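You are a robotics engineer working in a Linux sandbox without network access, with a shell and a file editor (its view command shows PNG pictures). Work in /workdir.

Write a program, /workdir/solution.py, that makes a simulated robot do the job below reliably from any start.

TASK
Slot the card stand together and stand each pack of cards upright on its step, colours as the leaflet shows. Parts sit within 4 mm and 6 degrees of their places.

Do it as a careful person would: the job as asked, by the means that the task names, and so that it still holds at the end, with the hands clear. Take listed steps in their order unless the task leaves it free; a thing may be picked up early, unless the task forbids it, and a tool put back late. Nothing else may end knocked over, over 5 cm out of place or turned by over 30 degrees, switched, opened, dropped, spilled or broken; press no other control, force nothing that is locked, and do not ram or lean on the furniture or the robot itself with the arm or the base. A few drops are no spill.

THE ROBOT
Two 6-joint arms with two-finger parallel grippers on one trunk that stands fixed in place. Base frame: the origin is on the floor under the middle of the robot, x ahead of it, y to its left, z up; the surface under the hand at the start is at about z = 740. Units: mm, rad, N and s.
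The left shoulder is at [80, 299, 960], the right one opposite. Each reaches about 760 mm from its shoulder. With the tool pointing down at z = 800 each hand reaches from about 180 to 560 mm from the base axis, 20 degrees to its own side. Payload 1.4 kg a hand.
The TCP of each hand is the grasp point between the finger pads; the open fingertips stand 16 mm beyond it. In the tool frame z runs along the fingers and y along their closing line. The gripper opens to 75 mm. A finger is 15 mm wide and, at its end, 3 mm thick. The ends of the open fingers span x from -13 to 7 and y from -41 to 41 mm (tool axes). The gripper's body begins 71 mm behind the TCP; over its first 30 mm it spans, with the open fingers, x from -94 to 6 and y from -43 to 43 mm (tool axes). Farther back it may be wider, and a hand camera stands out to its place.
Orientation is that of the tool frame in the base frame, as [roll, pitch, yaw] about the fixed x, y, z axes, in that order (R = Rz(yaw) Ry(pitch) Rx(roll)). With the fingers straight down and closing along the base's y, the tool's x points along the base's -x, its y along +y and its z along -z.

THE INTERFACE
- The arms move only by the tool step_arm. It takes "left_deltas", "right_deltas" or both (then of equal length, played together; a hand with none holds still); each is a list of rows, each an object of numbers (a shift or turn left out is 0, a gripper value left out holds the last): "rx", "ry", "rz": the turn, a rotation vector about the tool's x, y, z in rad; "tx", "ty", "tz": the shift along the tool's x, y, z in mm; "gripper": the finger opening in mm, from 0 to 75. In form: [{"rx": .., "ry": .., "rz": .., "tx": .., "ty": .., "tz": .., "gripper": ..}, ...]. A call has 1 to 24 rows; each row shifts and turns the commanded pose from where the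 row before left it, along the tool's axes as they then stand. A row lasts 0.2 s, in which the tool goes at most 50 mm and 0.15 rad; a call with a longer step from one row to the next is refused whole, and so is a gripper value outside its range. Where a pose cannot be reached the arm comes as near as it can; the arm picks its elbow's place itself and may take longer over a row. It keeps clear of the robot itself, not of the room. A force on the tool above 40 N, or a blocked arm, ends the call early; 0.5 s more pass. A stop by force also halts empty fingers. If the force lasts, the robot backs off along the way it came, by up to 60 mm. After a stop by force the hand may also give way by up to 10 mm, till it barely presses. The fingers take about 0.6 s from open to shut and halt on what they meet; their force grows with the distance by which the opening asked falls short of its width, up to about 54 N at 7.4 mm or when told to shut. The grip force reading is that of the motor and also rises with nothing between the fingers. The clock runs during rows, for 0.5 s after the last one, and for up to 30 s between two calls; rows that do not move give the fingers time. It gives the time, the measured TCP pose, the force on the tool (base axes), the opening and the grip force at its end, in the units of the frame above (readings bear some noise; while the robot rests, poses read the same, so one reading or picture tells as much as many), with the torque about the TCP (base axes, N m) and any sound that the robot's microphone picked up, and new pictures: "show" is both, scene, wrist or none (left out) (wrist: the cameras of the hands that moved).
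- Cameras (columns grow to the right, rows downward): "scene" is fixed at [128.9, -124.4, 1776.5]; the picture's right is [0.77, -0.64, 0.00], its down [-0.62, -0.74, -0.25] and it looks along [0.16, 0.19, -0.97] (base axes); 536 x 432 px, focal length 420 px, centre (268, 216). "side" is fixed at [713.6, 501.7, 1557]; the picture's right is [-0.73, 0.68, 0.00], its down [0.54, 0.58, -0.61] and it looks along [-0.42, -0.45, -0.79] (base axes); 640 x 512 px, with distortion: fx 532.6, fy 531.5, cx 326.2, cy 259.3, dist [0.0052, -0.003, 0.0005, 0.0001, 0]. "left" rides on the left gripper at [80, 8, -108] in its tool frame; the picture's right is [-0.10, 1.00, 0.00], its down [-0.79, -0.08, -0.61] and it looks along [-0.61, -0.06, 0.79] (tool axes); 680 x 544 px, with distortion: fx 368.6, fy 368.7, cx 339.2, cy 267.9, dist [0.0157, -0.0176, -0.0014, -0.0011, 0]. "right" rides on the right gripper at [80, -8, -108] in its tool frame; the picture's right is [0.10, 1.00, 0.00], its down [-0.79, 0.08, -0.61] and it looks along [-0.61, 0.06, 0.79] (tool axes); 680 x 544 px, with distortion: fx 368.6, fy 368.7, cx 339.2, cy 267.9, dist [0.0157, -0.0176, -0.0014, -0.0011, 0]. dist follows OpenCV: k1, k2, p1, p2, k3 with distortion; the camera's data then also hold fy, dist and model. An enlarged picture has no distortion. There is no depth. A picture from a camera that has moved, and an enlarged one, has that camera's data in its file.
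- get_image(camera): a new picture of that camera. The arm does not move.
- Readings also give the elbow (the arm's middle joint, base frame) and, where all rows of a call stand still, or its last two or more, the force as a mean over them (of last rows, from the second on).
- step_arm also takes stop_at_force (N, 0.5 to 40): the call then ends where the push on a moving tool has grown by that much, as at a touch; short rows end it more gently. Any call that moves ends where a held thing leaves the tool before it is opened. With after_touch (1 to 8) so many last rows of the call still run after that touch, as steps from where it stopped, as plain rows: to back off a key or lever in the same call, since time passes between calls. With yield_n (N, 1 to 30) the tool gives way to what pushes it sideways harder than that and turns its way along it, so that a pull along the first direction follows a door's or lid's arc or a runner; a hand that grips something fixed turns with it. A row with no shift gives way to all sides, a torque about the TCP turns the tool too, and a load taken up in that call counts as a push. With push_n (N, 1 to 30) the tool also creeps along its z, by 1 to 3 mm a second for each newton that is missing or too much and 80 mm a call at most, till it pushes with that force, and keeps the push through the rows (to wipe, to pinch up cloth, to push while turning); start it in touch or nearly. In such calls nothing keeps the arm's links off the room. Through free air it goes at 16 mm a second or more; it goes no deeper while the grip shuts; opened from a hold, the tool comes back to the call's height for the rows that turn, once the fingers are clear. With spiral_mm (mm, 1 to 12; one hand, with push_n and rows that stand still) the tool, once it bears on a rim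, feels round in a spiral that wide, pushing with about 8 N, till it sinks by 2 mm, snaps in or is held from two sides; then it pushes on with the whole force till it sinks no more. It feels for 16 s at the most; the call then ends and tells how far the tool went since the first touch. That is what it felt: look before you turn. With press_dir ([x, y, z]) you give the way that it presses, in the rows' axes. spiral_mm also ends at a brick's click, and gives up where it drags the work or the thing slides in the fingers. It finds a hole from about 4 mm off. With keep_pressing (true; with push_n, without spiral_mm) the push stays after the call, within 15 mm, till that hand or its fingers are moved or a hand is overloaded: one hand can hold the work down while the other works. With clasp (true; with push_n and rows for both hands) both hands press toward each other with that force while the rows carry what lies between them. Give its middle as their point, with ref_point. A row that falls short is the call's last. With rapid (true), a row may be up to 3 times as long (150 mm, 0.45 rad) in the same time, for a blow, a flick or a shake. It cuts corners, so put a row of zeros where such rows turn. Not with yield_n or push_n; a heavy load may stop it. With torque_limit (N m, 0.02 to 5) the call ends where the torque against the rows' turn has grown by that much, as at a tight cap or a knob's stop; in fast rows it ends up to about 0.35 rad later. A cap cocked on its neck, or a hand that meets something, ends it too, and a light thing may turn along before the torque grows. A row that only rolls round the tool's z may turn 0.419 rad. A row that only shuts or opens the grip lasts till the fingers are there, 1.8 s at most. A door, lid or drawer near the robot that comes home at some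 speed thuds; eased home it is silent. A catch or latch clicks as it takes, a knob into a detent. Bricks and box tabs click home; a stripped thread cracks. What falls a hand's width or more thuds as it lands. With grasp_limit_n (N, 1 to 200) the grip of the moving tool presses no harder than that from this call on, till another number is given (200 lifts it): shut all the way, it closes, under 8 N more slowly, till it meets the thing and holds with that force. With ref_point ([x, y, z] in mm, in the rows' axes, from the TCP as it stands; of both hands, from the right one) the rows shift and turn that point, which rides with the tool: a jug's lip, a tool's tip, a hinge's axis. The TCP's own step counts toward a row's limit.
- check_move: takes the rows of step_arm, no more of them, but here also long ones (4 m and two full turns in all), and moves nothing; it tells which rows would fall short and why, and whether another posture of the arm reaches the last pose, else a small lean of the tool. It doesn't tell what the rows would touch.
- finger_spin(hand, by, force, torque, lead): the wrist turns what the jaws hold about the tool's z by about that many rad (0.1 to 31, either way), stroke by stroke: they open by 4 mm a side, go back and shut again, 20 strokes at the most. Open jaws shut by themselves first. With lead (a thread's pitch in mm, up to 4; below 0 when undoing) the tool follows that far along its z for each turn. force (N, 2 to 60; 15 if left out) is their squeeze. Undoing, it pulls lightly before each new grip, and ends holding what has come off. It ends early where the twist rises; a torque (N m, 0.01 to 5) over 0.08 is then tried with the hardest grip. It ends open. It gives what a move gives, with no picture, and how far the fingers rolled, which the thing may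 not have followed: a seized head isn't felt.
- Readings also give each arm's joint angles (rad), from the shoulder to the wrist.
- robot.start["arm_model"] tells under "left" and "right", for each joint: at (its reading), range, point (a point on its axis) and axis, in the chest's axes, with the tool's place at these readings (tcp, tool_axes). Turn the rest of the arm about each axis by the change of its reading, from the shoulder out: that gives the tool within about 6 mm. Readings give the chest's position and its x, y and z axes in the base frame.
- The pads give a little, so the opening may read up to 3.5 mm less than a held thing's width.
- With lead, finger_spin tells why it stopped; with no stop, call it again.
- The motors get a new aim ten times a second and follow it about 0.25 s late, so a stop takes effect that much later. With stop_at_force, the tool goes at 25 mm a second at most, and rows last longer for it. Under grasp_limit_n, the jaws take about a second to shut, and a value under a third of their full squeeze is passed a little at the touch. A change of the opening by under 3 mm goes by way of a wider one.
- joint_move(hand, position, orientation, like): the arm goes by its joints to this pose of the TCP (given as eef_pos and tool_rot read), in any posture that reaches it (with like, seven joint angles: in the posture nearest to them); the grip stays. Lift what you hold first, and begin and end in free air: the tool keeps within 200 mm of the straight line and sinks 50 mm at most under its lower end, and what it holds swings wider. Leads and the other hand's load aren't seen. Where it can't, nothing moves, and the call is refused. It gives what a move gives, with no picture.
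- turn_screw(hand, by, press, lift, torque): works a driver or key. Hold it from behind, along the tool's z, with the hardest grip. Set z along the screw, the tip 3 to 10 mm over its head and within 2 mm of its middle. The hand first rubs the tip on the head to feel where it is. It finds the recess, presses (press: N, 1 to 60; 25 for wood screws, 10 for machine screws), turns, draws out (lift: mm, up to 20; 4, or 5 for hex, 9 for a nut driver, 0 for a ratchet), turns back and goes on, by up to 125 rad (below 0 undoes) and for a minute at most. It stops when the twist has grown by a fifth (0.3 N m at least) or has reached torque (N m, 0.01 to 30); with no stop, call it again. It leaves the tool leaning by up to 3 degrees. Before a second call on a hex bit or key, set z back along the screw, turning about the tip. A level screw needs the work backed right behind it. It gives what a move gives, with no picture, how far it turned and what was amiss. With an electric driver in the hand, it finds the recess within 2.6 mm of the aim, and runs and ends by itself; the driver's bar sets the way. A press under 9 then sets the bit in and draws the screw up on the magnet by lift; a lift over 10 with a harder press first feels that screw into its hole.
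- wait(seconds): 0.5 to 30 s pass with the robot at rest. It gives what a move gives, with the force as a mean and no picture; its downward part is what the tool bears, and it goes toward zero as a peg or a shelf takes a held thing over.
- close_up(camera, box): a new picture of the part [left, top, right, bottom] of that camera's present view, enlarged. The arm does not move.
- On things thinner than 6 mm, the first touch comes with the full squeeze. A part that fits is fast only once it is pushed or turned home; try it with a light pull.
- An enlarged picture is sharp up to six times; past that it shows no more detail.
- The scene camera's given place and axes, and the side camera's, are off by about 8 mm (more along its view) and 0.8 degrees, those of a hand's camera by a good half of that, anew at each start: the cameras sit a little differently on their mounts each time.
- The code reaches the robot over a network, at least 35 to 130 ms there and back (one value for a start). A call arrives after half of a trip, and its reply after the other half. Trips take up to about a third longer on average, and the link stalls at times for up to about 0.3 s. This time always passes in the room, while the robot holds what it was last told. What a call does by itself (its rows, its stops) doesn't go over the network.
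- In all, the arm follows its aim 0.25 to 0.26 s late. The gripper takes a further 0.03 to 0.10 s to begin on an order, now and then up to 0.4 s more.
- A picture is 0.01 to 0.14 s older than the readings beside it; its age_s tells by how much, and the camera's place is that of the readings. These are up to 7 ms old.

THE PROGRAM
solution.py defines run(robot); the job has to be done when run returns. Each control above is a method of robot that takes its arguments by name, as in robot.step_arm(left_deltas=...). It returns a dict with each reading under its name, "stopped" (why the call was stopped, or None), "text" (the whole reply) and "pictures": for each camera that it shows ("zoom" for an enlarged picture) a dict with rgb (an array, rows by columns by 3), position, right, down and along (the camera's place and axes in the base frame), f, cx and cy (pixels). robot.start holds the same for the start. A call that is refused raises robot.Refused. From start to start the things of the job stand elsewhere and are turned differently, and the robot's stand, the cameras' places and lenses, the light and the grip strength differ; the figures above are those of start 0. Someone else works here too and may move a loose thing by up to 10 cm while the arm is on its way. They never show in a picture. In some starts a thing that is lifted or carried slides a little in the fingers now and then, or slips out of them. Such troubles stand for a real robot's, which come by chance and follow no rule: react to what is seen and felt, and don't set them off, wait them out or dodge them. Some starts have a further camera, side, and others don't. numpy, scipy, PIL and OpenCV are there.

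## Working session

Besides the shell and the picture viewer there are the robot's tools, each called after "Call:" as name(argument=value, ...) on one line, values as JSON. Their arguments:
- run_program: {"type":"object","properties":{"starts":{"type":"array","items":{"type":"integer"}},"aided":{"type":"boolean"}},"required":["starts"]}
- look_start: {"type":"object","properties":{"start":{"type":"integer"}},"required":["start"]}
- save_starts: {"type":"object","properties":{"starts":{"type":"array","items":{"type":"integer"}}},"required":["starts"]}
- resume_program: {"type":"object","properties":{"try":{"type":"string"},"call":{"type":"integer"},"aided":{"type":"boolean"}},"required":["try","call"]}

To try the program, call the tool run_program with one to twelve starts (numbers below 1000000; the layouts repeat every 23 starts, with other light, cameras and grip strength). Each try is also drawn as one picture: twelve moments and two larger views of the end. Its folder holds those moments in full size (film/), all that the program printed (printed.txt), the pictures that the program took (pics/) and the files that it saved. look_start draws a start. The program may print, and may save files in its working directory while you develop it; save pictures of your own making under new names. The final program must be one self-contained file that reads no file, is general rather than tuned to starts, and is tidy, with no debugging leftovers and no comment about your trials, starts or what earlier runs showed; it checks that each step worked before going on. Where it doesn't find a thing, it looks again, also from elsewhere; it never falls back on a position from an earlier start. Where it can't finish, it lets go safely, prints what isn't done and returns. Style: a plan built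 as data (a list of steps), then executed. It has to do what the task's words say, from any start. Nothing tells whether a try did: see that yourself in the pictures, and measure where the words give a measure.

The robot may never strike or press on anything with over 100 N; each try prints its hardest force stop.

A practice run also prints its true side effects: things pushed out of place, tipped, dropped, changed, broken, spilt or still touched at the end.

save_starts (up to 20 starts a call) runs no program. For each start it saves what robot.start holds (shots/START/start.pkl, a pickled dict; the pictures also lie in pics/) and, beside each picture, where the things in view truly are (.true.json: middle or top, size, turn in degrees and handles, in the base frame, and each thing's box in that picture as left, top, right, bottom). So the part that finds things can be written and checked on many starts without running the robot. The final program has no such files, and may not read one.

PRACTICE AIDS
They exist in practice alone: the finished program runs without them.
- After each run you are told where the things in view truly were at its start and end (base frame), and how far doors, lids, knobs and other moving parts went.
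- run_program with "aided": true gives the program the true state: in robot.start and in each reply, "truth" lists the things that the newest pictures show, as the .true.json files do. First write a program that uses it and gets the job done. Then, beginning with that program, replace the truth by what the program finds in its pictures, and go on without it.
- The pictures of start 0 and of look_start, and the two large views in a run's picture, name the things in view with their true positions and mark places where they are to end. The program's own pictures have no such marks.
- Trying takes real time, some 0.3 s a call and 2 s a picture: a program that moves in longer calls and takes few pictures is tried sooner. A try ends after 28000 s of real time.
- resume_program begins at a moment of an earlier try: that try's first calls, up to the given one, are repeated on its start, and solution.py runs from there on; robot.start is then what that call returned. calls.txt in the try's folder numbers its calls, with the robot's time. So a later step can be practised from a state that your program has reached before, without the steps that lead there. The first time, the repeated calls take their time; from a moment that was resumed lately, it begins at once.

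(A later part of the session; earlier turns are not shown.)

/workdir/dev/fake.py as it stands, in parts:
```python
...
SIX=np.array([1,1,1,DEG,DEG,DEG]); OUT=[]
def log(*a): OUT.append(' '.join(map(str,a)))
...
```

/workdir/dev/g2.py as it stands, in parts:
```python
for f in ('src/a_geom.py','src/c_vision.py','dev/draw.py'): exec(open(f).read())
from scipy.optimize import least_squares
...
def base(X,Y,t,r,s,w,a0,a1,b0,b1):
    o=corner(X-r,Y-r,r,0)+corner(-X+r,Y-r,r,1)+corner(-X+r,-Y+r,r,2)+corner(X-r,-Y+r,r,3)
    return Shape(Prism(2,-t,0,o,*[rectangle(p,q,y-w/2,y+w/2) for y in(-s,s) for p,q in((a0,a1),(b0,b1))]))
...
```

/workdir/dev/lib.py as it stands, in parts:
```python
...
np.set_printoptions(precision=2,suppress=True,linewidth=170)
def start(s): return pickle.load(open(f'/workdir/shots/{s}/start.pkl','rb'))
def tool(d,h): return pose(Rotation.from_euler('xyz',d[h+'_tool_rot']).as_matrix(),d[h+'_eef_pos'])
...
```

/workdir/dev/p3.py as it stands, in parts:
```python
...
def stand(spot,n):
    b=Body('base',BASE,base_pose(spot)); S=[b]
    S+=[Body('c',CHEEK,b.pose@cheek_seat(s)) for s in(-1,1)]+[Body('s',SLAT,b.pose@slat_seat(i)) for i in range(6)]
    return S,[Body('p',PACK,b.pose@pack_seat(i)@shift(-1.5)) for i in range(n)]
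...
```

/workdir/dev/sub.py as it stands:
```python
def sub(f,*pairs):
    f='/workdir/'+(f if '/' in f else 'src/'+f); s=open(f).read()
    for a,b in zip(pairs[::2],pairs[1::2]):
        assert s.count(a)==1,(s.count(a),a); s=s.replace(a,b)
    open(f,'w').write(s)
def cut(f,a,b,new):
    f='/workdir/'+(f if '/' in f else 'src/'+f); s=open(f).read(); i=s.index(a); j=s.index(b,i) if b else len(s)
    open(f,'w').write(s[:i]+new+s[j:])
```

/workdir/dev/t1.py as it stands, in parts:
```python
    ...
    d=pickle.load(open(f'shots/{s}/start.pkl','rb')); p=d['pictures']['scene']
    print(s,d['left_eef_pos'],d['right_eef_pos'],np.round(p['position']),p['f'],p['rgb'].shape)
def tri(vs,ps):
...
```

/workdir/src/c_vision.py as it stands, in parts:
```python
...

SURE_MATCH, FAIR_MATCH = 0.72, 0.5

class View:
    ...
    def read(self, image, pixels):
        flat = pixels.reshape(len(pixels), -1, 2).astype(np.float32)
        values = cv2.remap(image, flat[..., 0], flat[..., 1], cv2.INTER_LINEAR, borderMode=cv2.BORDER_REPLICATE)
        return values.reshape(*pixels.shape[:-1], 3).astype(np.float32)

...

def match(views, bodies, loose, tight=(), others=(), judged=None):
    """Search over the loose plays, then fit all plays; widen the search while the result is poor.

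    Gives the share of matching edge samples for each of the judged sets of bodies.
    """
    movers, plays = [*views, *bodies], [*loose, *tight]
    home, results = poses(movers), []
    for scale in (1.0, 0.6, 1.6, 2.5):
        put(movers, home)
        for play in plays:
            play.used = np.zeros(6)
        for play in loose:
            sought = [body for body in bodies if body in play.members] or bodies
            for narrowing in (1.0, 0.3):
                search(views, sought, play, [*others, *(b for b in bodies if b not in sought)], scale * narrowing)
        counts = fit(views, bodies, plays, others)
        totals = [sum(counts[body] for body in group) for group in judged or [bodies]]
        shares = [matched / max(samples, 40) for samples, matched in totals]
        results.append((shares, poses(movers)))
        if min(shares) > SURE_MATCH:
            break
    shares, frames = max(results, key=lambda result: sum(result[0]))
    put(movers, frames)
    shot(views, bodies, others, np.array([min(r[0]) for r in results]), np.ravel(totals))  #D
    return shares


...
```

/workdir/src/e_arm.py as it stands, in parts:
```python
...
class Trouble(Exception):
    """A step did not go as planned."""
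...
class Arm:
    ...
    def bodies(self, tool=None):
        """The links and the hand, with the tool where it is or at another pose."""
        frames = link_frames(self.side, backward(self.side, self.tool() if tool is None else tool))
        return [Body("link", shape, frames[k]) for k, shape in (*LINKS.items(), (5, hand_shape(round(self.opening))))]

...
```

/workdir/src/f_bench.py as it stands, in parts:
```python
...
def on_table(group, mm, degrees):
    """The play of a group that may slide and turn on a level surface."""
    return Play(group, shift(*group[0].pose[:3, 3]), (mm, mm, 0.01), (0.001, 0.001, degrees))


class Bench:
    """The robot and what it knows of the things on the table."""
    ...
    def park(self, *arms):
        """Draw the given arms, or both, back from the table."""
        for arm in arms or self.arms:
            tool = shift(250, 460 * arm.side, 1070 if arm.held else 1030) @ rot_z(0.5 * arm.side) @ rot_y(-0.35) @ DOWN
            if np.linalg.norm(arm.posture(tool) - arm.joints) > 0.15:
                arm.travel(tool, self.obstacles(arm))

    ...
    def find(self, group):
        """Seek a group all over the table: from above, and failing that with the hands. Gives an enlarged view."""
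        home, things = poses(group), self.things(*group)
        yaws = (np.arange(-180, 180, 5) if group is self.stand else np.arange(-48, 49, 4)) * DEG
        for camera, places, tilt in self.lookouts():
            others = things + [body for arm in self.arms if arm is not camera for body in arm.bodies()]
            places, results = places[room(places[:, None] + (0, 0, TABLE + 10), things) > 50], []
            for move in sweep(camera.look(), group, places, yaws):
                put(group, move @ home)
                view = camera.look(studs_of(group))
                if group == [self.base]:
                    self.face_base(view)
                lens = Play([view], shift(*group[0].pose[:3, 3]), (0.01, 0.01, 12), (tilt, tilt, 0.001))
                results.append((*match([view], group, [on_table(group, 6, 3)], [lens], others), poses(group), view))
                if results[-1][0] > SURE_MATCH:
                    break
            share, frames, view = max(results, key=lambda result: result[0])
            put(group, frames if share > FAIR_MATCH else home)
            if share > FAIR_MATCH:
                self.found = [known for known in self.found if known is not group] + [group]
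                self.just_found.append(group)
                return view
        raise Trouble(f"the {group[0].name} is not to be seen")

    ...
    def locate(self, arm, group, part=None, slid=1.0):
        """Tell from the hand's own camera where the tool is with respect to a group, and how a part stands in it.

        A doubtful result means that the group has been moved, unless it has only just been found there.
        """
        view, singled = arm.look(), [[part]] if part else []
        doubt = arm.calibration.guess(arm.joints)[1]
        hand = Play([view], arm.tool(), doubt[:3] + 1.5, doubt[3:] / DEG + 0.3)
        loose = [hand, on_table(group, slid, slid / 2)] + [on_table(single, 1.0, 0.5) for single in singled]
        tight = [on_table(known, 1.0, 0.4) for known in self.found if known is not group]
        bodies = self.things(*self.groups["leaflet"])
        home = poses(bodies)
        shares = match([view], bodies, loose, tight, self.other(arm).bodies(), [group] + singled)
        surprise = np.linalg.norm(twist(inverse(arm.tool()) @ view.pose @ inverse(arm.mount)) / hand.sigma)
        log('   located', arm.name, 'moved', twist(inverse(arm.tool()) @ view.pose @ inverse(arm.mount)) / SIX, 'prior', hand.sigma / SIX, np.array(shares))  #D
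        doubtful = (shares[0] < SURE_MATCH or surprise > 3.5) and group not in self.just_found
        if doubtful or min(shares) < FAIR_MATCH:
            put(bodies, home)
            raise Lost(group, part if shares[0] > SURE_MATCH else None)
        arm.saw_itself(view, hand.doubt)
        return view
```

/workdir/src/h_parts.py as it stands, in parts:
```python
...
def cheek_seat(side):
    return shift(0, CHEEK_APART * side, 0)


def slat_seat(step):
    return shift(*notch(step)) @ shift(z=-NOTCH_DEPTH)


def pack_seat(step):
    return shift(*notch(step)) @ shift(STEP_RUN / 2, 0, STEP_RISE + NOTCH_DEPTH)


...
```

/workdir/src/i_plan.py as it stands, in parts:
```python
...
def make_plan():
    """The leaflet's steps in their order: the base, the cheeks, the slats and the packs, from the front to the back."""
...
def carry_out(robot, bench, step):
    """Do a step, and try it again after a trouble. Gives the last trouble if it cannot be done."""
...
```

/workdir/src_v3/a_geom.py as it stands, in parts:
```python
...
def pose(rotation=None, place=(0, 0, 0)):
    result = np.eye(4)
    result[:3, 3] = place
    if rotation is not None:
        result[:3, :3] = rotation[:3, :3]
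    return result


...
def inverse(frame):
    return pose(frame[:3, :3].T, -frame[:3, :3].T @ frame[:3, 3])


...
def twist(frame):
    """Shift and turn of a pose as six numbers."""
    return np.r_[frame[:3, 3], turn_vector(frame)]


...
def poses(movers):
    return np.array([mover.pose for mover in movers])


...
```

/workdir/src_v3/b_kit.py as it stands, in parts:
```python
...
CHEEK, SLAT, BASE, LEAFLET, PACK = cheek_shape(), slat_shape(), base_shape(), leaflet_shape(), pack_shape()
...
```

```bash
cd /workdir && python3 - <<'E'
exec(open('dev/sub.py').read())
sub('c_vision.py','SURE_MATCH, FAIR_MATCH = 0.72, 0.5','SURE_MATCH, GOOD_MATCH, FAIR_MATCH = 0.72, 0.64, 0.48')
sub('f_bench.py','doubtful = (shares[0] < SURE_MATCH','doubtful = (shares[0] < GOOD_MATCH','part if shares[0] > SURE_MATCH','part if shares[0] > GOOD_MATCH')
E
cat > dev/x6.py <<'E'

def run(robot):
    st = dict(robot.start); st['pictures'] = {n: robot.get_image(camera=n)['pictures'][n] for n in ('left', 'right', 'scene')}
    robot.start = st
    B = Bench(robot); pt, sl = B.groups['pack tray'], B.groups['slat tray']
    B.jobs = {CHEEK: [(B.arms[1], pt[1], cheek_seat(-1)), (B.arms[0], sl[1], cheek_seat(1))], SLAT: [(B.arms[0], s, slat_seat(i)) for i, s in enumerate(sl[2:])], PACK: [(B.arms[1], s, pack_seat(i)) for i, s in enumerate(pt[2:])]}
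    for js in B.jobs.values():
        for a, p, s in js: B.holders[p][0].remove(p); B.stand.append(p); p.pose = B.base.pose @ s
    plan = make_plan()
    for step in (plan[0], plan[-2], plan[-1]):
        log('STEP', step.words); print(step.words, carry_out(robot, B, step))
    old = Bench.lookouts
    def lo(self):
        g = old(self); next(g)
        yield from g
    Bench.lookouts = lo
    for g in (B.stand, pt):
        was = g[0].pose.copy(); log('STEP hand find')
        try: B.find(g); print('hand find', twist(inverse(was) @ g[0].pose) / SIX)
        except Trouble as e: print(e)
    B.park()
E
python3 dev/build.py dev/x6.py; bash dev/all.sh
```

```text
1756 lines
0 12s rows 3846 basemoves 2 0/15 0/15 0/15 0/15 0/15 0/15 0/20 0/25 0/15 0/20 0/25 0/35 0/40 min slack/reach/free [0.31, 0.09, 1.7] cost 3.4 maxchecks 96
1 15s rows 3895 basemoves 2 0/15 0/15 0/15 0/15 0/15 0/20 0/30 0/40 0/15 0/15 0/30 0/35 0/45 min slack/reach/free [0.26, 0.06, 1.4] cost 7.0 maxchecks 107
2 13s rows 3853 basemoves 2 0/15 0/15 0/15 0/15 0/15 0/15 0/20 0/30 0/15 0/15 0/25 0/30 0/40 min slack/reach/free [0.35, 0.07, 1.8] cost 4.3 maxchecks 97
3 14s rows 3651 basemoves 1 0/15 0/15 0/15 0/15 0/15 0/20 0/30 0/35 0/10 0/15 0/30 0/40 0/45 min slack/reach/free [0.28, 0.06, 1.4] cost 6.4 maxchecks 74
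4 14s rows 3633 basemoves 1 0/15 0/15 0/15 0/15 0/15 0/20 0/35 0/35 0/15 0/20 0/30 0/40 0/45 min slack/reach/free [0.3, 0.07, 1.0] cost 5.9 maxchecks 106
5 21s rows 3674 basemoves 1 0/15 0/15 1/-10 1/-5 1/0 1/10 1/15 0/15 0/15 0/25 0/30 0/35 0/40 min slack/reach/free [0.15, 0.04, 1.8] cost 5.0 maxchecks 132
6 13s rows 3649 basemoves 1 0/15 0/15 0/15 0/15 0/15 0/15 0/20 0/30 0/15 0/15 0/20 0/30 0/40 min slack/reach/free [0.33, 0.06, 1.7] cost 3.3 maxchecks 104
7 14s rows 3654 basemoves 1 0/15 0/15 0/15 0/15 0/15 0/25 0/30 0/40 0/15 0/10 0/20 0/30 0/40 min slack/reach/free [0.32, 0.07, 1.7] cost 4.9 maxchecks 140
8 14s rows 3661 basemoves 1 0/15 0/15 0/15 0/15 0/15 0/20 0/30 0/35 0/15 1/15 0/25 0/35 0/45 min slack/reach/free [0.33, 0.06, 1.8] cost 5.5 maxchecks 87
9 15s rows 3657 basemoves 1 0/15 0/15 0/15 0/15 0/15 0/20 0/30 0/35 0/15 1/20 0/30 0/40 0/50 min slack/reach/free [0.31, 0.08, 1.7] cost 5.6 maxchecks 105
10 14s rows 3869 basemoves 2 0/15 0/20 0/15 0/15 0/20 0/30 0/40 0/50 0/15 0/15 0/25 0/40 0/40 min slack/reach/free [0.2, 0.06, 1.7] cost 7.3 maxchecks 150
11 11s rows 3608 basemoves 1 0/15 0/15 0/15 0/15 0/15 0/15 0/20 0/30 0/15 0/15 0/25 0/30 0/40 min slack/reach/free [0.36, 0.12, 1.8] cost 3.3 maxchecks 95
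12 12s rows 3653 basemoves 1 0/15 0/15 0/15 0/15 0/15 0/15 0/25 0/30 0/15 0/15 0/20 0/30 0/40 min slack/reach/free [0.33, 0.07, 1.7] cost 4.7 maxchecks 84
13 16s rows 3663 basemoves 1 0/15 0/20 0/15 0/15 0/20 0/25 0/35 0/45 0/5 0/15 0/25 0/30 0/30 min slack/reach/free [0.08, 0.06, 1.8] cost 7.8 maxchecks 139
14 13s rows 3654 basemoves 1 0/15 0/15 0/15 0/15 0/15 0/15 0/20 0/30 0/15 0/15 0/25 0/30 0/40 min slack/reach/free [0.36, 0.08, 1.8] cost 3.3 maxchecks 130
15 15s rows 3677 basemoves 1 0/15 0/15 0/15 0/15 0/20 0/25 0/30 0/40 0/10 0/15 0/25 0/35 0/45 min slack/reach/free [0.34, 0.06, 1.8] cost 5.5 maxchecks 113
16 13s rows 3860 basemoves 2 0/15 0/15 0/15 0/15 0/15 0/15 0/20 0/30 0/15 0/15 0/25 0/30 0/40 min slack/reach/free [0.35, 0.06, 1.8] cost 3.7 maxchecks 86
17 15s rows 3678 basemoves 1 0/15 0/15 0/15 0/15 0/15 0/20 0/30 0/40 0/20 0/20 0/30 0/40 0/45 min slack/reach/free [0.34, 0.07, 1.0] cost 6.4 maxchecks 138
18 14s rows 3890 basemoves 2 0/15 0/15 0/15 0/15 0/15 0/15 0/25 0/30 0/15 0/15 0/20 0/30 0/40 min slack/reach/free [0.35, 0.07, 1.7] cost 3.9 maxchecks 128
19 15s rows 3676 basemoves 1 0/15 0/15 0/15 0/15 0/15 0/20 0/30 0/40 0/15 0/15 0/30 0/35 0/40 min slack/reach/free [0.27, 0.07, 1.9] cost 6.3 maxchecks 87
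20 14s rows 3885 basemoves 2 0/15 0/15 0/15 0/15 0/15 0/15 0/20 0/30 0/15 0/15 0/20 0/30 0/40 min slack/reach/free [0.33, 0.08, 1.7] cost 3.3 maxchecks 105
21 12s rows 3884 basemoves 2 0/15 0/15 0/15 0/15 0/15 0/15 0/20 0/25 0/15 0/20 0/25 0/35 0/40 min slack/reach/free [0.31, 0.1, 1.7] cost 3.3 maxchecks 105
22 12s rows 3628 basemoves 1 0/15 0/15 0/15 0/15 0/15 0/15 0/20 0/30 0/15 0/15 0/20 0/30 0/35 min slack/reach/free [0.32, 0.07, 1.7] cost 4.3 maxchecks 78
```

Call:
resume_program(try="017_start50", call=507)

```text
start 50: the program ran to its end; ended at 1229 s after 64 calls; force stops 0; side effects: none; picture: runs/021_start50/film.png
truly, at the start (base frame, mm): card stand base middle [435.0, -9.0, 749.0], turned 161.0 degrees; stepped cheek middle [485.0, 343.0, 838.0], turned -83.0 degrees; stepped cheek middle [505.0, -355.0, 838.0], turned -95.0 degrees; teal name slat middle [400.0, 214.0, 790.0], turned -83.0 degrees; plain slat middle [439.0, 219.0, 790.0], turned -83.0 degrees; plain slat middle [479.0, 224.0, 790.0], turned -83.0 degrees; plain slat middle [519.0, 228.0, 790.0], turned -83.0 degrees; plain slat middle [559.0, 233.0, 790.0], turned -83.0 degrees; plain slat middle [598.0, 238.0, 790.0], turned -83.0 degrees; yellow notecard pack middle [514.0, -239.0, 793.0], turned -95.0 degrees; pink notecard pack middle [612.0, -247.0, 793.0], turned -95.0 degrees; green notecard pack middle [417.0, -231.0, 793.0], turned -95.0 degrees; purple notecard pack middle [465.0, -235.0, 793.0], turned -95.0 degrees; blue notecard pack middle [563.0, -243.0, 793.0], turned -95.0 degrees; card pack tray middle [511.0, -275.0, 756.0], turned -95.0 degrees; slat tray middle [495.0, 256.0, 756.0], turned -83.0 degrees
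truly, at the end (base frame, mm): card stand base middle [407.0, -16.0, 749.0], turned -89.0 degrees; stepped cheek middle [406.0, 29.0, 837.0], turned -89.0 degrees; stepped cheek middle [408.0, -61.0, 837.0], turned -89.0 degrees; teal name slat middle [355.0, -17.0, 802.0], turned -89.0 degrees; plain slat middle [375.0, -17.0, 828.0], turned -89.0 degrees; plain slat middle [397.0, -16.0, 854.0], turned -89.0 degrees; plain slat middle [417.0, -16.0, 880.0], turned -89.0 degrees; plain slat middle [438.0, -15.0, 906.0], turned -89.0 degrees; plain slat middle [459.0, -15.0, 932.0], turned -88.0 degrees; yellow notecard pack middle [364.0, -18.0, 859.0], turned -89.0 degrees; pink notecard pack middle [384.0, -19.0, 885.0], turned -89.0 degrees; green notecard pack middle [406.0, -16.0, 911.0], turned -89.0 degrees; purple notecard pack middle [426.0, -17.0, 937.0], turned -89.0 degrees; blue notecard pack middle [448.0, -16.0, 963.0], turned -88.0 degrees; card pack tray middle [511.0, -275.0, 756.0], turned -95.0 degrees; slat tray middle [495.0, 256.0, 756.0], turned -83.0 degrees
find the things and read the leaflet None
see that all is in place None
draw the hands back None
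hand find [-1.24  1.91 -0.    0.    0.   -0.  ]
hand find [ 89.19 198.65   0.    -0.    -0.     0.04]
```

```bash
cd /workdir && cut -c1-200 runs/021_start50/log.txt | grep -v travel
```

```text
[3 0s 192s] STEP find the things and read the leaflet
[5 0s 196s]    shot 1 [0.94] [440 415]
[7 0s 199s]    shot 2 [0.92] [781 717]
[9 0s 202s]    shot 3 [0.88] [864 761]
[11 0s 208s]    shot 4 [0.65 0.65 0.66 0.66] [833 546]
[12 0s 209s]    shot 5 [0. 0. 0. 0.] [0 0]
[13 0s 210s]    shot 6 [0. 0. 0. 0.] [0 0]
[14 0s 211s]    shot 7 [0.48 0.47 0.68 0.67] [841 560]
[17 0s 215s]    shot 10 [0.68 0.68 0.68 0.68] [ 983  895 1044  898 1256  855]
[23 1155s 227s]    shot 13 [0.82] [352 288]
[23 1155s 227s]    mount left [ 1.4  -5.18 -3.98]
[23 1155s 227s]    viewpoint left 175 55 380 0
[25 1157s 230s]    shot 14 [0.87] [671 584]
[25 1157s 230s]    located left moved [13.43  0.13 -4.    1.3  -1.31  1.54] prior [19.81 18.27  9.91  2.71  3.17  2.93] [0.87]
[25 1157s 230s]    viewpoint left 137 54 382 1
[27 1160s 235s]    shot 15 [0.71 0.71 0.71 0.71] [714 507]
[27 1160s 235s]    located left moved [-0.9   2.21  2.23  0.54  0.43  0.39] prior [7.57 6.65 5.07 1.12 1.29 1.11] [0.71]
[34 1169s 246s]    shot 18 [0.81] [360 293]
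[34 1169s 246s]    mount right [-3.68  1.53 -2.32]
[34 1169s 246s]    viewpoint right -177 55 380 0
[36 1172s 251s]    shot 19 [0.85] [652 552]
[36 1172s 251s]    located right moved [18.06 -3.47 -1.39  3.08  1.85  0.09] prior [19.89 18.3   9.99  2.71  3.17  2.93] [0.85]
[36 1172s 251s]    viewpoint right -139 55 380 0
[38 1174s 255s]    shot 20 [0.73] [669 489]
[38 1174s 255s]    located right moved [ 0.4  -2.48 -2.58  0.63  0.84  0.07] prior [7.53 6.38 4.81 1.1  1.25 1.1 ] [0.73]
[39 1178s 260s] STEP see that all is in place
[39 1178s 260s]    viewpoint left 141 32 370 0
[41 1181s 266s]    shot 21 [0.8] [783 625]
[41 1181s 266s]    located left moved [-1.34  0.96 -0.79  0.3   0.34  0.19] prior [6.17 5.1  4.73 1.13 1.27 0.95] [0.8]
[42 1181s 268s]    shot 22 [0.93] [156 156 133 131 133 126 140 137 135 126]
[42 1181s 268s]   inspect [1.   0.98 0.95 0.98 0.93] 
 [[-1.11 -0.52 -0.    0.   -0.74 -0.17]
 [-1.74 -1.95 -0.02 -0.   -1.49 -0.09]
 [-4.67 -0.64 -0.31 -0.03 -8.14 -0.3 ]
 [-1.11 -1.71 -0.01 -0.   -1.27 -0.12]
 [-0.59 -1.46 -0.01 -0.   -1.05  0.42]]
[44 1184s 272s]    shot 23 [0.97] [583 563]
[44 1184s 272s]    located left moved [ 3.3  -3.43 -0.24  0.14 -0.4  -0.04] prior [7.1  6.13 5.59 1.35 1.3  1.32] [0.97]
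[46 1192s 281s]    settle left 7.02 sag [-12.03  -5.   -11.24  20.76  -1.02 -13.77]
[47 1197s 285s]    settle left 0.72 sag [-12.22  -5.01 -11.79  22.1   -0.86 -13.06]
[49 1207s 298s]    viewpoint left 141 32 370 0
[51 1209s 301s]    shot 24 [0.85] [771 652]
[51 1209s 301s]    located left moved [-1.93 -1.05 -0.08 -0.03  0.16  0.26] prior [3.5  3.56 3.01 0.68 0.64 0.67] [0.85]
[52 1209s 303s]    shot 25 [0.99] [170 169 143 142 148 147 137 136 134 133]
[52 1209s 303s]   inspect [0.99 0.99 0.99 0.99 0.99] 
 [[-1.29 -0.42 -0.   -0.   -0.71 -0.09]
 [-1.85 -1.92 -0.02 -0.   -1.51 -0.07]
 [-0.75  0.39 -0.01 -0.   -1.11 -0.08]
 [-1.12 -1.6  -0.01  0.   -1.5  -0.14]
 [-0.6  -1.48 -0.01 -0.   -1.1   0.39]]
[52 1209s 303s] STEP draw the hands back
[53 1213s 306s] STEP hand find
[53 1213s 306s]    viewpoint left 174 46 555 -7
[56 1216s 312s]    shot 26 [0.94] [1137 1067]
[56 1216s 312s] STEP hand find
[57 1220s 315s]    viewpoint left 174 46 548 -7
[60 1223s 322s]    shot 27 [0.27 0.28 0.3  0.23] [30  9]
[61 1223s 323s]    shot 28 [0.27 0.27 0.27 0.26] [693 183]
[62 1223s 325s]    shot 29 [0.25 0.25 0.25 0.25] [598 148]
[63 1223s 326s]    shot 30 [0.18 0.09 0.14 0.7 ] [64 45]
```

```bash
cd /workdir && for r in runs/017*; do grep " shot " $r/log.txt | head -5 | sed 's/.*shot//' | tr '\n' ';'; echo; done
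```

```text
 1 [0.91] [512 468]; 2 [0.86] [1407 1213]; 3 [0.97] [1375 1331]; 4 [0.93] [345 321]; 7 [0.86] [1507 1291 1384 1341  381  354];
 1 [0.94] [482 455]; 2 [0.85] [1251 1061]; 3 [0.93] [1201 1121]; 4 [0.93] [364 339]; 7 [0.85] [1354 1147 1323 1230  520  490];
 1 [0.95] [438 415]; 2 [0.83] [1243 1032]; 3 [0.91] [1169 1064]; 4 [0.95] [293 277]; 7 [0.83] [1449 1201 1385 1267  432  376];
 1 [0.94] [509 477]; 2 [0.83] [1268 1049]; 3 [0.96] [1169 1118]; 4 [0.89] [366 326]; 7 [0.82] [1395 1147 1200 1135  497  451];
 1 [0.98] [430 423]; 2 [0.83] [1239 1026]; 3 [0.94] [1214 1136]; 4 [0.89] [332 297]; 7 [0.83] [1452 1210 1296 1206  487  440];
 1 [0.95] [479 456]; 2 [0.86] [1270 1091]; 3 [0.93] [1143 1067]; 4 [0.92] [288 266]; 7 [0.85] [1494 1270 1231 1160  386  336];
 1 [0.98] [458 447]; 2 [0.89] [1430 1278]; 3 [0.93] [1214 1127]; 4 [0.88] [372 328]; 7 [0.88] [1399 1227 1281 1186  499  453];
 1 [0.92] [417 385]; 2 [0.83] [1264 1055]; 3 [0.93] [1224 1137]; 4 [0.85] [339 288]; 7 [0.84] [1346 1132 1381 1264  444  387];
```

```bash
cd /workdir && python3 - <<'E'
exec(open('dev/sub.py').read())
sub('c_vision.py','others=(), judged=None):','others=(), judged=None, least=40):','max(samples, 40)','max(samples, least)',
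'for each of the judged sets of bodies.','for each of the judged sets of bodies, out of a least number.')
sub('f_bench.py','''                results.append((*match([view], group, [on_table(group, 6, 3)], [lens], others), poses(group), view))
                if results[-1][0] > SURE_MATCH:
''','''                share, = match([view], group, [on_table(group, 6, 3)], [lens], others, least=250)
                results.append((share, poses(group), view))
                if share > SURE_MATCH:
''')
import pickle
print({s:pickle.load(open(f'shots/{s}/start.pkl','rb'))['left_eef_pos'] for s in (4,14,20)})
E
cat > dev/x7.py <<'E'

_r7 = run
def run(robot):
    global rests_within, insert
    P = np.array(robot.start['left_eef_pos'])
    kind = int(np.argmin(np.linalg.norm(np.array(KEYS) - P, axis=1)))
    shape, n = [(CHEEK, 1), (SLAT, 2), (PACK, 2)][kind]
    orig, oins, done = rests_within, insert, set()
    def rw(bench, arm, part, seat, s):
        r = orig(bench, arm, part, seat, s)
        if not arm.held and part is bench.jobs[shape][n - 1][1] and part not in done:
            done.add(part); log('INJECT take again'); return False
        return r
    def ins(bench, arm, part, seat):
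        if part is bench.jobs[shape][n][1]: raise Trouble('injected')
        oins(bench, arm, part, seat)
    rests_within, insert = rw, ins
    old = Bench.lookouts
    def lo(self):
        g = old(self)
        if len(self.found) == (1, 2, 3)[kind]: next(g); log('INJECT hand find')
        yield from g
    Bench.lookouts = lo
    _r7(robot)
E
python3 - <<'E'
import pickle
open('/workdir/dev/x7.py','a').write('KEYS=%r\n'%[list(map(float,pickle.load(open(f'/workdir/shots/{s}/start.pkl','rb'))['left_eef_pos'])) for s in (4,14,20)])
E
python3 dev/build.py dev/x7.py
```

```text
{4: [266.1, 462.1, 960.8], 14: [307.9, 126.9, 963.5], 20: [263.8, 461.8, 960.9]}
1761 lines
```

Call:
run_program(starts=[4,14,20], aided=true)

```text
start 4: the program ran to its end; ended at 322 s after 164 calls; force stops 0; side effects: none; picture: runs/022_start4/film.png
truly, at the start (base frame, mm): card stand base middle [435.0, -9.0, 749.0], turned 161.0 degrees; stepped cheek middle [485.0, 343.0, 838.0], turned -83.0 degrees; stepped cheek middle [505.0, -355.0, 838.0], turned -95.0 degrees; teal name slat middle [400.0, 214.0, 790.0], turned -83.0 degrees; plain slat middle [439.0, 219.0, 790.0], turned -83.0 degrees; plain slat middle [479.0, 223.0, 790.0], turned -83.0 degrees; plain slat middle [519.0, 228.0, 790.0], turned -83.0 degrees; plain slat middle [559.0, 233.0, 790.0], turned -83.0 degrees; plain slat middle [598.0, 238.0, 790.0], turned -83.0 degrees; yellow notecard pack middle [514.0, -239.0, 793.0], turned -95.0 degrees; pink notecard pack middle [612.0, -247.0, 793.0], turned -95.0 degrees; green notecard pack middle [417.0, -231.0, 793.0], turned -95.0 degrees; purple notecard pack middle [465.0, -235.0, 793.0], turned -95.0 degrees; blue notecard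 pack middle [563.0, -243.0, 793.0], turned -95.0 degrees; slat tray middle [495.0, 256.0, 756.0], turned -83.0 degrees; card pack tray middle [511.0, -275.0, 756.0], turned -95.0 degrees
truly, at the end (base frame, mm): card stand base middle [411.0, -9.0, 749.0], turned -97.0 degrees; stepped cheek middle [402.0, 348.0, 792.0], turned -79.0 degrees; stepped cheek middle [406.0, -53.0, 837.0], turned -97.0 degrees; teal name slat middle [400.0, 214.0, 790.0], turned -83.0 degrees; plain slat middle [439.0, 219.0, 790.0], turned -83.0 degrees; plain slat middle [481.0, 220.0, 790.0], turned -83.0 degrees; plain slat middle [519.0, 228.0, 790.0], turned -83.0 degrees; plain slat middle [559.0, 233.0, 790.0], turned -83.0 degrees; plain slat middle [598.0, 238.0, 790.0], turned -83.0 degrees; yellow notecard pack middle [514.0, -239.0, 793.0], turned -95.0 degrees; pink notecard pack middle [612.0, -247.0, 793.0], turned -95.0 degrees; green notecard pack middle [417.0, -231.0, 793.0], turned -95.0 degrees; purple notecard pack middle [465.0, -235.0, 793.0], turned -95.0 degrees; blue notecard pack middle [563.0, -243.0, 793.0], turned -95.0 degrees; card pack tray middle [511.0, -275.0, 756.0], turned -95.0 degrees; slat tray middle [495.0, 256.0, 756.0], turned -83.0 degrees
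While trying to slot in cheek 2: injected
While trying to slot in cheek 2: injected
While trying to slot in cheek 2: injected
While trying to slot in cheek 2: injected
While trying to slot in cheek 2: injected
While trying to slot in cheek 2: injected
Stopped because injected. Not done: slot in cheek 2; slot in slat 1; slot in slat 2; slot in slat 3; slot in slat 4; slot in slat 5; slot in slat 6; stand its pack on step 1; stand its pack on step 2; stand its pack on step 3; stand its pack on step 4; stand its pack on step 5; see that all is in place; draw the hands back.

start 14: the program ran to its end; ended at 476 s after 234 calls; force stops 0; side effects: stand slat c is still touched; picture: runs/022_start14/film.png
truly, at the start (base frame, mm): card stand base middle [456.0, 35.0, 749.0], turned -58.0 degrees; stepped cheek middle [445.0, 391.0, 838.0], turned -91.0 degrees; stepped cheek middle [458.0, -314.0, 838.0], turned -90.0 degrees; teal name slat middle [342.0, 275.0, 790.0], turned -91.0 degrees; plain slat middle [382.0, 275.0, 790.0], turned -91.0 degrees; plain slat middle [422.0, 274.0, 790.0], turned -91.0 degrees; plain slat middle [462.0, 273.0, 790.0], turned -91.0 degrees; plain slat middle [502.0, 272.0, 790.0], turned -91.0 degrees; plain slat middle [542.0, 271.0, 790.0], turned -91.0 degrees; yellow notecard pack middle [457.0, -198.0, 793.0], turned -90.0 degrees; pink notecard pack middle [555.0, -197.0, 793.0], turned -90.0 degrees; green notecard pack middle [359.0, -198.0, 793.0], turned -90.0 degrees; purple notecard pack middle [408.0, -198.0, 793.0], turned -90.0 degrees; blue notecard pack middle [506.0, -197.0, 793.0], turned -90.0 degrees; slat tray middle [443.0, 303.0, 756.0], turned -91.0 degrees; card pack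 tray middle [457.0, -234.0, 756.0], turned -90.0 degrees
truly, at the end (base frame, mm): card stand base middle [354.0, 2.0, 749.0], turned -90.0 degrees; stepped cheek middle [354.0, 47.0, 837.0], turned -90.0 degrees; stepped cheek middle [354.0, -43.0, 837.0], turned -90.0 degrees; teal name slat middle [302.0, 2.0, 802.0], turned -90.0 degrees; plain slat middle [323.0, 1.0, 828.0], turned -90.0 degrees; plain slat middle [424.0, 274.0, 905.0], turned -91.0 degrees; plain slat middle [462.0, 273.0, 790.0], turned -91.0 degrees; plain slat middle [502.0, 272.0, 790.0], turned -91.0 degrees; plain slat middle [542.0, 271.0, 790.0], turned -91.0 degrees; yellow notecard pack middle [457.0, -198.0, 793.0], turned -90.0 degrees; pink notecard pack middle [555.0, -197.0, 793.0], turned -90.0 degrees; green notecard pack middle [359.0, -198.0, 793.0], turned -90.0 degrees; purple notecard pack middle [408.0, -198.0, 793.0], turned -90.0 degrees; blue notecard pack middle [506.0, -197.0, 793.0], turned -90.0 degrees; slat tray middle [443.0, 303.0, 756.0], turned -91.0 degrees; card pack tray middle [457.0, -234.0, 756.0], turned -90.0 degrees
While trying to slot in slat 3: injected
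While trying to slot in slat 3: injected
While trying to slot in slat 3: injected
While trying to slot in slat 3: injected
While trying to slot in slat 3: injected
While trying to slot in slat 3: injected
While trying to let go: there is no free way for the left arm
While trying to let go: there is no free way for the left arm
While trying to let go: there is no free way for the left arm
While trying to let go: there is no free way for the left arm
While trying to let go: there is no free way for the left arm
While trying to let go: there is no free way for the left arm
Stopped because injected. Not done: slot in slat 3; slot in slat 4; slot in slat 5; slot in slat 6; stand its pack on step 1; stand its pack on step 2; stand its pack on step 3; stand its pack on step 4; stand its pack on step 5; see that all is in place; draw the hands back.

start 20: the program ran to its end; ended at 1188 s after 546 calls; force stops 0; side effects: none; picture: runs/022_start20/film.png
truly, at the start (base frame, mm): card stand base middle [435.0, -3.0, 749.0], turned 117.0 degrees; stepped cheek middle [450.0, 343.0, 838.0], turned -90.0 degrees; stepped cheek middle [448.0, -346.0, 838.0], turned -89.0 degrees; teal name slat middle [350.0, 225.0, 790.0], turned -90.0 degrees; plain slat middle [390.0, 225.0, 790.0], turned -90.0 degrees; plain slat middle [430.0, 225.0, 790.0], turned -90.0 degrees; plain slat middle [470.0, 225.0, 790.0], turned -90.0 degrees; plain slat middle [510.0, 225.0, 790.0], turned -90.0 degrees; plain slat middle [550.0, 225.0, 790.0], turned -90.0 degrees; yellow notecard pack middle [445.0, -230.0, 793.0], turned -89.0 degrees; pink notecard pack middle [543.0, -227.0, 793.0], turned -89.0 degrees; green notecard pack middle [347.0, -232.0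, 793.0], turned -89.0 degrees; purple notecard pack middle [396.0, -231.0, 793.0], turned -89.0 degrees; blue notecard pack middle [494.0, -228.0, 793.0], turned -89.0 degrees; card pack tray middle [446.0, -266.0, 756.0], turned -89.0 degrees; slat tray middle [450.0, 255.0, 756.0], turned -90.0 degrees
truly, at the end (base frame, mm): card stand base middle [355.0, -2.0, 749.0], turned -89.0 degrees; stepped cheek middle [354.0, 43.0, 837.0], turned -89.0 degrees; stepped cheek middle [356.0, -47.0, 837.0], turned -89.0 degrees; teal name slat middle [303.0, -3.0, 802.0], turned -89.0 degrees; plain slat middle [324.0, -3.0, 828.0], turned -89.0 degrees; plain slat middle [345.0, -2.0, 854.0], turned -89.0 degrees; plain slat middle [365.0, -2.0, 880.0], turned -89.0 degrees; plain slat middle [387.0, -2.0, 906.0], turned -89.0 degrees; plain slat middle [407.0, -1.0, 932.0], turned -89.0 degrees; yellow notecard pack middle [312.0, -3.0, 859.0], turned -89.0 degrees; pink notecard pack middle [334.0, -3.0, 885.0], turned -88.0 degrees; green notecard pack middle [441.0, -442.0, 793.0], turned -88.0 degrees; purple notecard pack middle [396.0, -231.0, 793.0], turned -89.0 degrees; blue notecard pack middle [494.0, -228.0, 793.0], turned -89.0 degrees; card pack tray middle [446.0, -266.0, 756.0], turned -89.0 degrees; slat tray middle [450.0, 255.0, 756.0], turned -90.0 degrees
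While trying to find the things and read the leaflet: the base is not where it should be
While trying to stand its pack on step 3: injected
While trying to stand its pack on step 3: injected
While trying to stand its pack on step 3: injected
While trying to stand its pack on step 3: injected
While trying to stand its pack on step 3: injected
While trying to stand its pack on step 3: injected
Stopped because injected. Not done: stand its pack on step 3; stand its pack on step 4; stand its pack on step 5; see that all is in place; draw the hands back.
```

```bash
cd /workdir && for s in 4 14 20; do echo == $s; grep -A14 -m1 "INJECT hand" runs/022_start$s/log.txt | cut -c1-150 | grep -v travel; grep -B4 -m1 "TROUBLE the" runs/022_start$s/log.txt | cut -c1-190;  grep -A14 "INJECT take" runs/022_start$s/log.txt | cut -c1-150; tail -8 runs/022_start$s/log.txt | cut -c1-190; done
```

```text
== 4
[4 3s 8s] INJECT hand find
[4 3s 8s]    viewpoint left 178 45 551 -9
[7 8s 17s]    shot 2 [0.14 0.13 0.12 0.15] [1341  203]
[8 8s 20s]    shot 3 [0.14 0.11 0.12 0.11] [1322  148]
[9 8s 22s]    shot 4 [0.17 0.19 0.16 0.19] [1481  279]
[10 8s 25s]    shot 5 [0.1  0.1  0.09 0.1 ] [1345  139]
[10 8s 26s]    viewpoint left 184 43 539 1
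[13 14s 34s]    shot 6 [0.09 0.1  0.11 0.12] [1290  157]
[14 14s 37s]    shot 7 [0.16 0.16 0.17 0.17] [1290  213]
[15 14s 39s]    shot 8 [0.17 0.18 0.15 0.17] [1332  230]
[16 14s 42s]    shot 9 [0.13 0.14 0.15 0.15] [1296  188]
[17 20s 45s]    viewpoint right 185 45 543 2
[119 230s 374s] INJECT take again
[119 230s 374s]    travel right via 0 checks 0 ends [28.52 26.65] goal [0.65 0.46 1.46 0.98 0.13 0.76] 32
[122 240s 385s]    settle right 3.21 sag [ 1.4  -4.28  8.22  0.2  -2.16 -1.04]
[123 242s 387s]   gripped 5.7 q [0.58 0.62 1.43 0.84 0.12 0.69]
[123 242s 387s]   rests [-0.39  0.24  0.06  0.06  0.07 -0.01]
[130 253s 404s]    shot 48 [0.91] [297 271 299 292]
[130 253s 404s]   watch [-0.11 -0.07 -0.24  0.09  0.12  0.16] F [-1.6 -1.6  0.3]
[130 253s 404s]   rests [-0.59  0.39  0.1   0.09  0.12  0.16]
[130 253s 404s] STEP slot in cheek 2
[130 253s 405s]   grasp ((0, (26, 0, 104)), 0, 15) slack 0.35 reach 0.37 cost 0.0 free 12
[130 253s 405s]    travel left via 0 checks 0 ends [35.65 44.22] goal [ 0.1   0.5   1.42  0.99 -0.01 -0.05] 32
[132 256s 408s]    shot 49 [0.86] [921 833 284 243]
[132 256s 408s]    located left moved [-0.52 -0.07 -0.4  -0.09 -0.04  0.08] prior [5.07 4.62 3.77 0.79 0.87 0.77] [0.9  0.86]
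[134 263s 413s]    settle left 2.71 sag [ 1.77  0.96  4.6  -3.39  0.41  3.69]
[135 263s 414s]    shot 50 [0.89] [942 835 316 281]
[153 291s 469s]    shot 56 [0.96] [352 337]
[153 291s 469s]    located right moved [ 0.2  -1.96  0.02 -0.04 -0.21  0.19] prior [3.13 3.29 2.78 0.59 0.55 0.6 ] [0.96]
[153 291s 469s] TROUBLE injected
[153 291s 470s]    travel left via 0 checks 0 ends [33.97 45.  ] goal [0.35 0.4  1.64 0.88 0.05 0.19] 32
[156 301s 492s]    settle left 2.17 sag [ 3.7   4.85  2.26  1.06 -1.22  1.46]
[162 315s 516s]    travel left via 1 checks 16 ends [16.51 60.  ] goal [ 0.81 -0.26  1.84  1.26  0.1   0.26] 32
[163 318s 519s]    travel right via 0 checks 0 ends [60. 60.] goal [-0.84 -0.34  1.89  1.21 -0.16 -0.31] 32
[164 321s 523s] NOT DONE injected
== 14
[6 5s 12s] INJECT hand find
[6 5s 12s]    viewpoint left 179 46 543 -9
[9 11s 21s]    shot 3 [0.13 0.14 0.16 0.14] [1133  154]
[10 11s 24s]    shot 4 [0.12 0.12 0.12 0.15] [1094  162]
[11 11s 26s]    shot 5 [0.13 0.1  0.1  0.09] [1127  106]
[12 11s 29s]    shot 6 [0.14 0.13 0.15 0.14] [1058  150]
[12 11s 29s]    viewpoint left 181 45 533 -1
[15 17s 36s]    shot 7 [0.81] [1179  954]
[18 20s 41s]    shot 8 [0.94] [350 329]
[21 20s 44s]    shot 11 [0.9] [1189 1072 1174 1107  553  504]
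[27 26s 53s]    shot 14 [0.67 0.67 0.67 0.67] [339 228]
[27 26s 53s]    mount left [  2.66   1.17 -10.16]
[232 474s 760s]    travel right via 0 checks 0 ends [60. 60.] goal [ 0.93 -0.44  1.99  0.98  0.13  0.27] 32
[234 476s 763s]    shot 72 [0.92] [443 408]
[234 476s 763s]    located right moved [ 1.52  0.5   0.58  0.06 -0.01 -0.15] prior [2.98 2.9  2.5  0.56 0.55 0.6 ] [0.92]
[234 476s 763s] TROUBLE injected
[234 476s 766s] TROUBLE there is no free way for the left arm
[201 418s 674s] INJECT take again
[201 418s 674s]    travel left via 0 checks 0 ends [24.65 27.7 ] goal [-0.85  0.42  1.54  0.94  0.21  0.7 ] 32
[204 428s 688s]    settle left 2.29 sag [-3.23  1.67 -0.94  1.56 -1.18 -3.21]
[205 429s 690s]   gripped 4.9 q [-0.86  0.5   1.72  0.69  0.21  0.69]
[205 429s 690s]   rests [ 0.    0.4   0.01 -0.01 -0.03  0.09]
[211 439s 704s]    shot 64 [0.94] [751 709 177 174]
[211 439s 704s]   watch [-0.11 -0.32  0.01 -0.06  0.12  0.03] F [-0.2 -0.4  0.5]
[211 439s 704s]   rests [-0.14 -0.35  0.05 -0.06  0.12  0.03]
[211 439s 704s] STEP slot in slat 3
[211 439s 704s]   grasp ((0, (0, 0, 58)), -1.5707963267948966, 15) slack 0.52 reach 0.39 cost 0.7 free 6.3
[211 439s 704s]    travel left via 1 checks 26 ends [26.33 28.06] goal [-0.06  0.38  1.76  0.96  0.3   1.53] 32
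[213 443s 710s]    shot 65 [0.86] [808 693  78  74]
[213 443s 710s]    located left moved [-1.59  0.05 -0.38  0.05  0.03 -0.01] prior [3.79 4.08 3.36 0.79 0.74 0.73] [0.86 0.95]
[215 450s 716s]    settle left 2.23 sag [-4.26 -4.17  6.5  -6.09 -2.8  -5.32]
[216 450s 718s]    shot 66 [0.86] [844 730  92  88]
[234 476s 763s] TROUBLE injected
[234 476s 766s] TROUBLE there is no free way for the left arm
[234 476s 768s] TROUBLE there is no free way for the left arm
[234 476s 771s] TROUBLE there is no free way for the left arm
[234 476s 773s] TROUBLE there is no free way for the left arm
[234 476s 775s] TROUBLE there is no free way for the left arm
[234 476s 778s] TROUBLE there is no free way for the left arm
[234 476s 778s] NOT DONE injected
== 20
[8 3s 15s] INJECT hand find
[8 3s 15s]    viewpoint left 180 46 548 -12
[11 10s 21s]    shot 4 [0.92] [472 434]
[15 14s 29s]    shot 7 [0.16 0.16 0.16 0.16] [1071  964 1440 1350  558   89]
[21 21s 39s]    shot 10 [0.89] [336 299]
[21 21s 39s]    mount left [ 7.02  0.67 -9.62]
[21 21s 39s]    viewpoint left 172 55 380 0
[23 24s 43s]    shot 11 [0.88] [716 630]
[23 24s 43s]    located left moved [-10.96 -15.86   0.57   2.31  -2.34  -1.77] prior [19.79 18.25  9.76  2.71  3.16  2.93] [0.88]
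[23 24s 43s]    viewpoint left 145 55 380 0
[25 26s 48s]    shot 12 [0.2  0.18 0.19 0.17] [200  35]
[23 24s 43s]    viewpoint left 145 55 380 0
[23 24s 43s]    travel left via 0 checks 0 ends [60. 60.] goal [-0.59  0.32  1.51  1.14 -0.03 -0.05] 32
[25 26s 48s]    shot 12 [0.2  0.18 0.19 0.17] [200  35]
[25 26s 48s]    located left moved [-0.88 -1.18  2.38 -0.57  0.34 -0.13] prior [6.69 6.15 4.75 1.04 1.19 1.  ] [0.2]
[25 26s 48s] TROUBLE the base is not where it should be
[498 1089s 1668s] INJECT take again
[498 1089s 1668s]    travel right via 0 checks 0 ends [23.78 26.5 ] goal [ 0.84  0.4   1.33  1.14 -0.21 -0.72] 32
[501 1099s 1675s]    settle right 1.69 sag [ 1.45  5.17 -6.08  5.62  4.55 -1.57]
[502 1101s 1677s]   gripped 11.3 q [ 0.84  0.42  1.53  0.93 -0.2  -0.72]
[502 1101s 1677s]   rests [ 0.05 -0.25  0.32 -0.41 -0.17  0.  ]
[509 1111s 1689s]    shot 150 [0.91] [1031  941  213  210]
[509 1111s 1689s]   watch [ 1.44 -1.12 -0.85 -0.37 -0.2   0.44] F [-0.7  0.9 -0.6]
[509 1111s 1689s]   rests [ 0.33 -0.23  0.29 -0.37 -0.2   0.44]
[509 1111s 1689s] STEP stand its pack on step 3
[509 1111s 1690s]   grasp ((0, (0, 0, 75)), 1.5707963267948966, 20) slack 0.33 reach 0.19 cost 1.9 free 1.7
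[509 1111s 1690s]    travel right via 1 checks 12 ends [22.96 27.56] goal [ 0.18  0.07  2.12  0.82 -0.37 -1.39] 32
[511 1114s 1695s]    shot 151 [0.73] [607 534 103  75]
[511 1114s 1695s]    located right moved [-0.56 -0.39 -0.01 -0.06 -0.03  0.11] prior [4.16 5.1  3.69 1.02 0.91 0.87] [0.88 0.73]
[513 1121s 1704s]    settle right 2.63 sag [ 2.25  2.57 -8.33  8.21  8.21 -1.82]
[514 1121s 1706s]    shot 152 [0.74] [658 586 112  83]
[532 1147s 1758s]    located left moved [0.   0.42 0.67 0.05 0.13 0.17] prior [3.01 2.89 2.51 0.55 0.56 0.6 ] [0.87]
[532 1147s 1758s] TROUBLE injected
[532 1147s 1758s]    travel right via 1 checks 8 ends [47.46 29.11] goal [-0.43  0.59  1.5   1.14 -0.33 -2.04] 32
[535 1158s 1780s]    settle right 7.58 sag [  3.45  -7.88 -20.41  35.5   -6.67   5.86]
[536 1163s 1787s]    settle right 6.99 sag [  5.27 -23.97 -17.94  44.25 -17.73   5.58]
[544 1180s 1798s]    travel left via 0 checks 0 ends [60. 60.] goal [ 0.74 -0.2   1.8   1.24  0.05  0.25] 32
[545 1183s 1801s]    travel right via 0 checks 0 ends [41.54 60.  ] goal [-0.75 -0.31  1.86  1.18 -0.11 -0.23] 32
[546 1187s 1805s] NOT DONE injected
```

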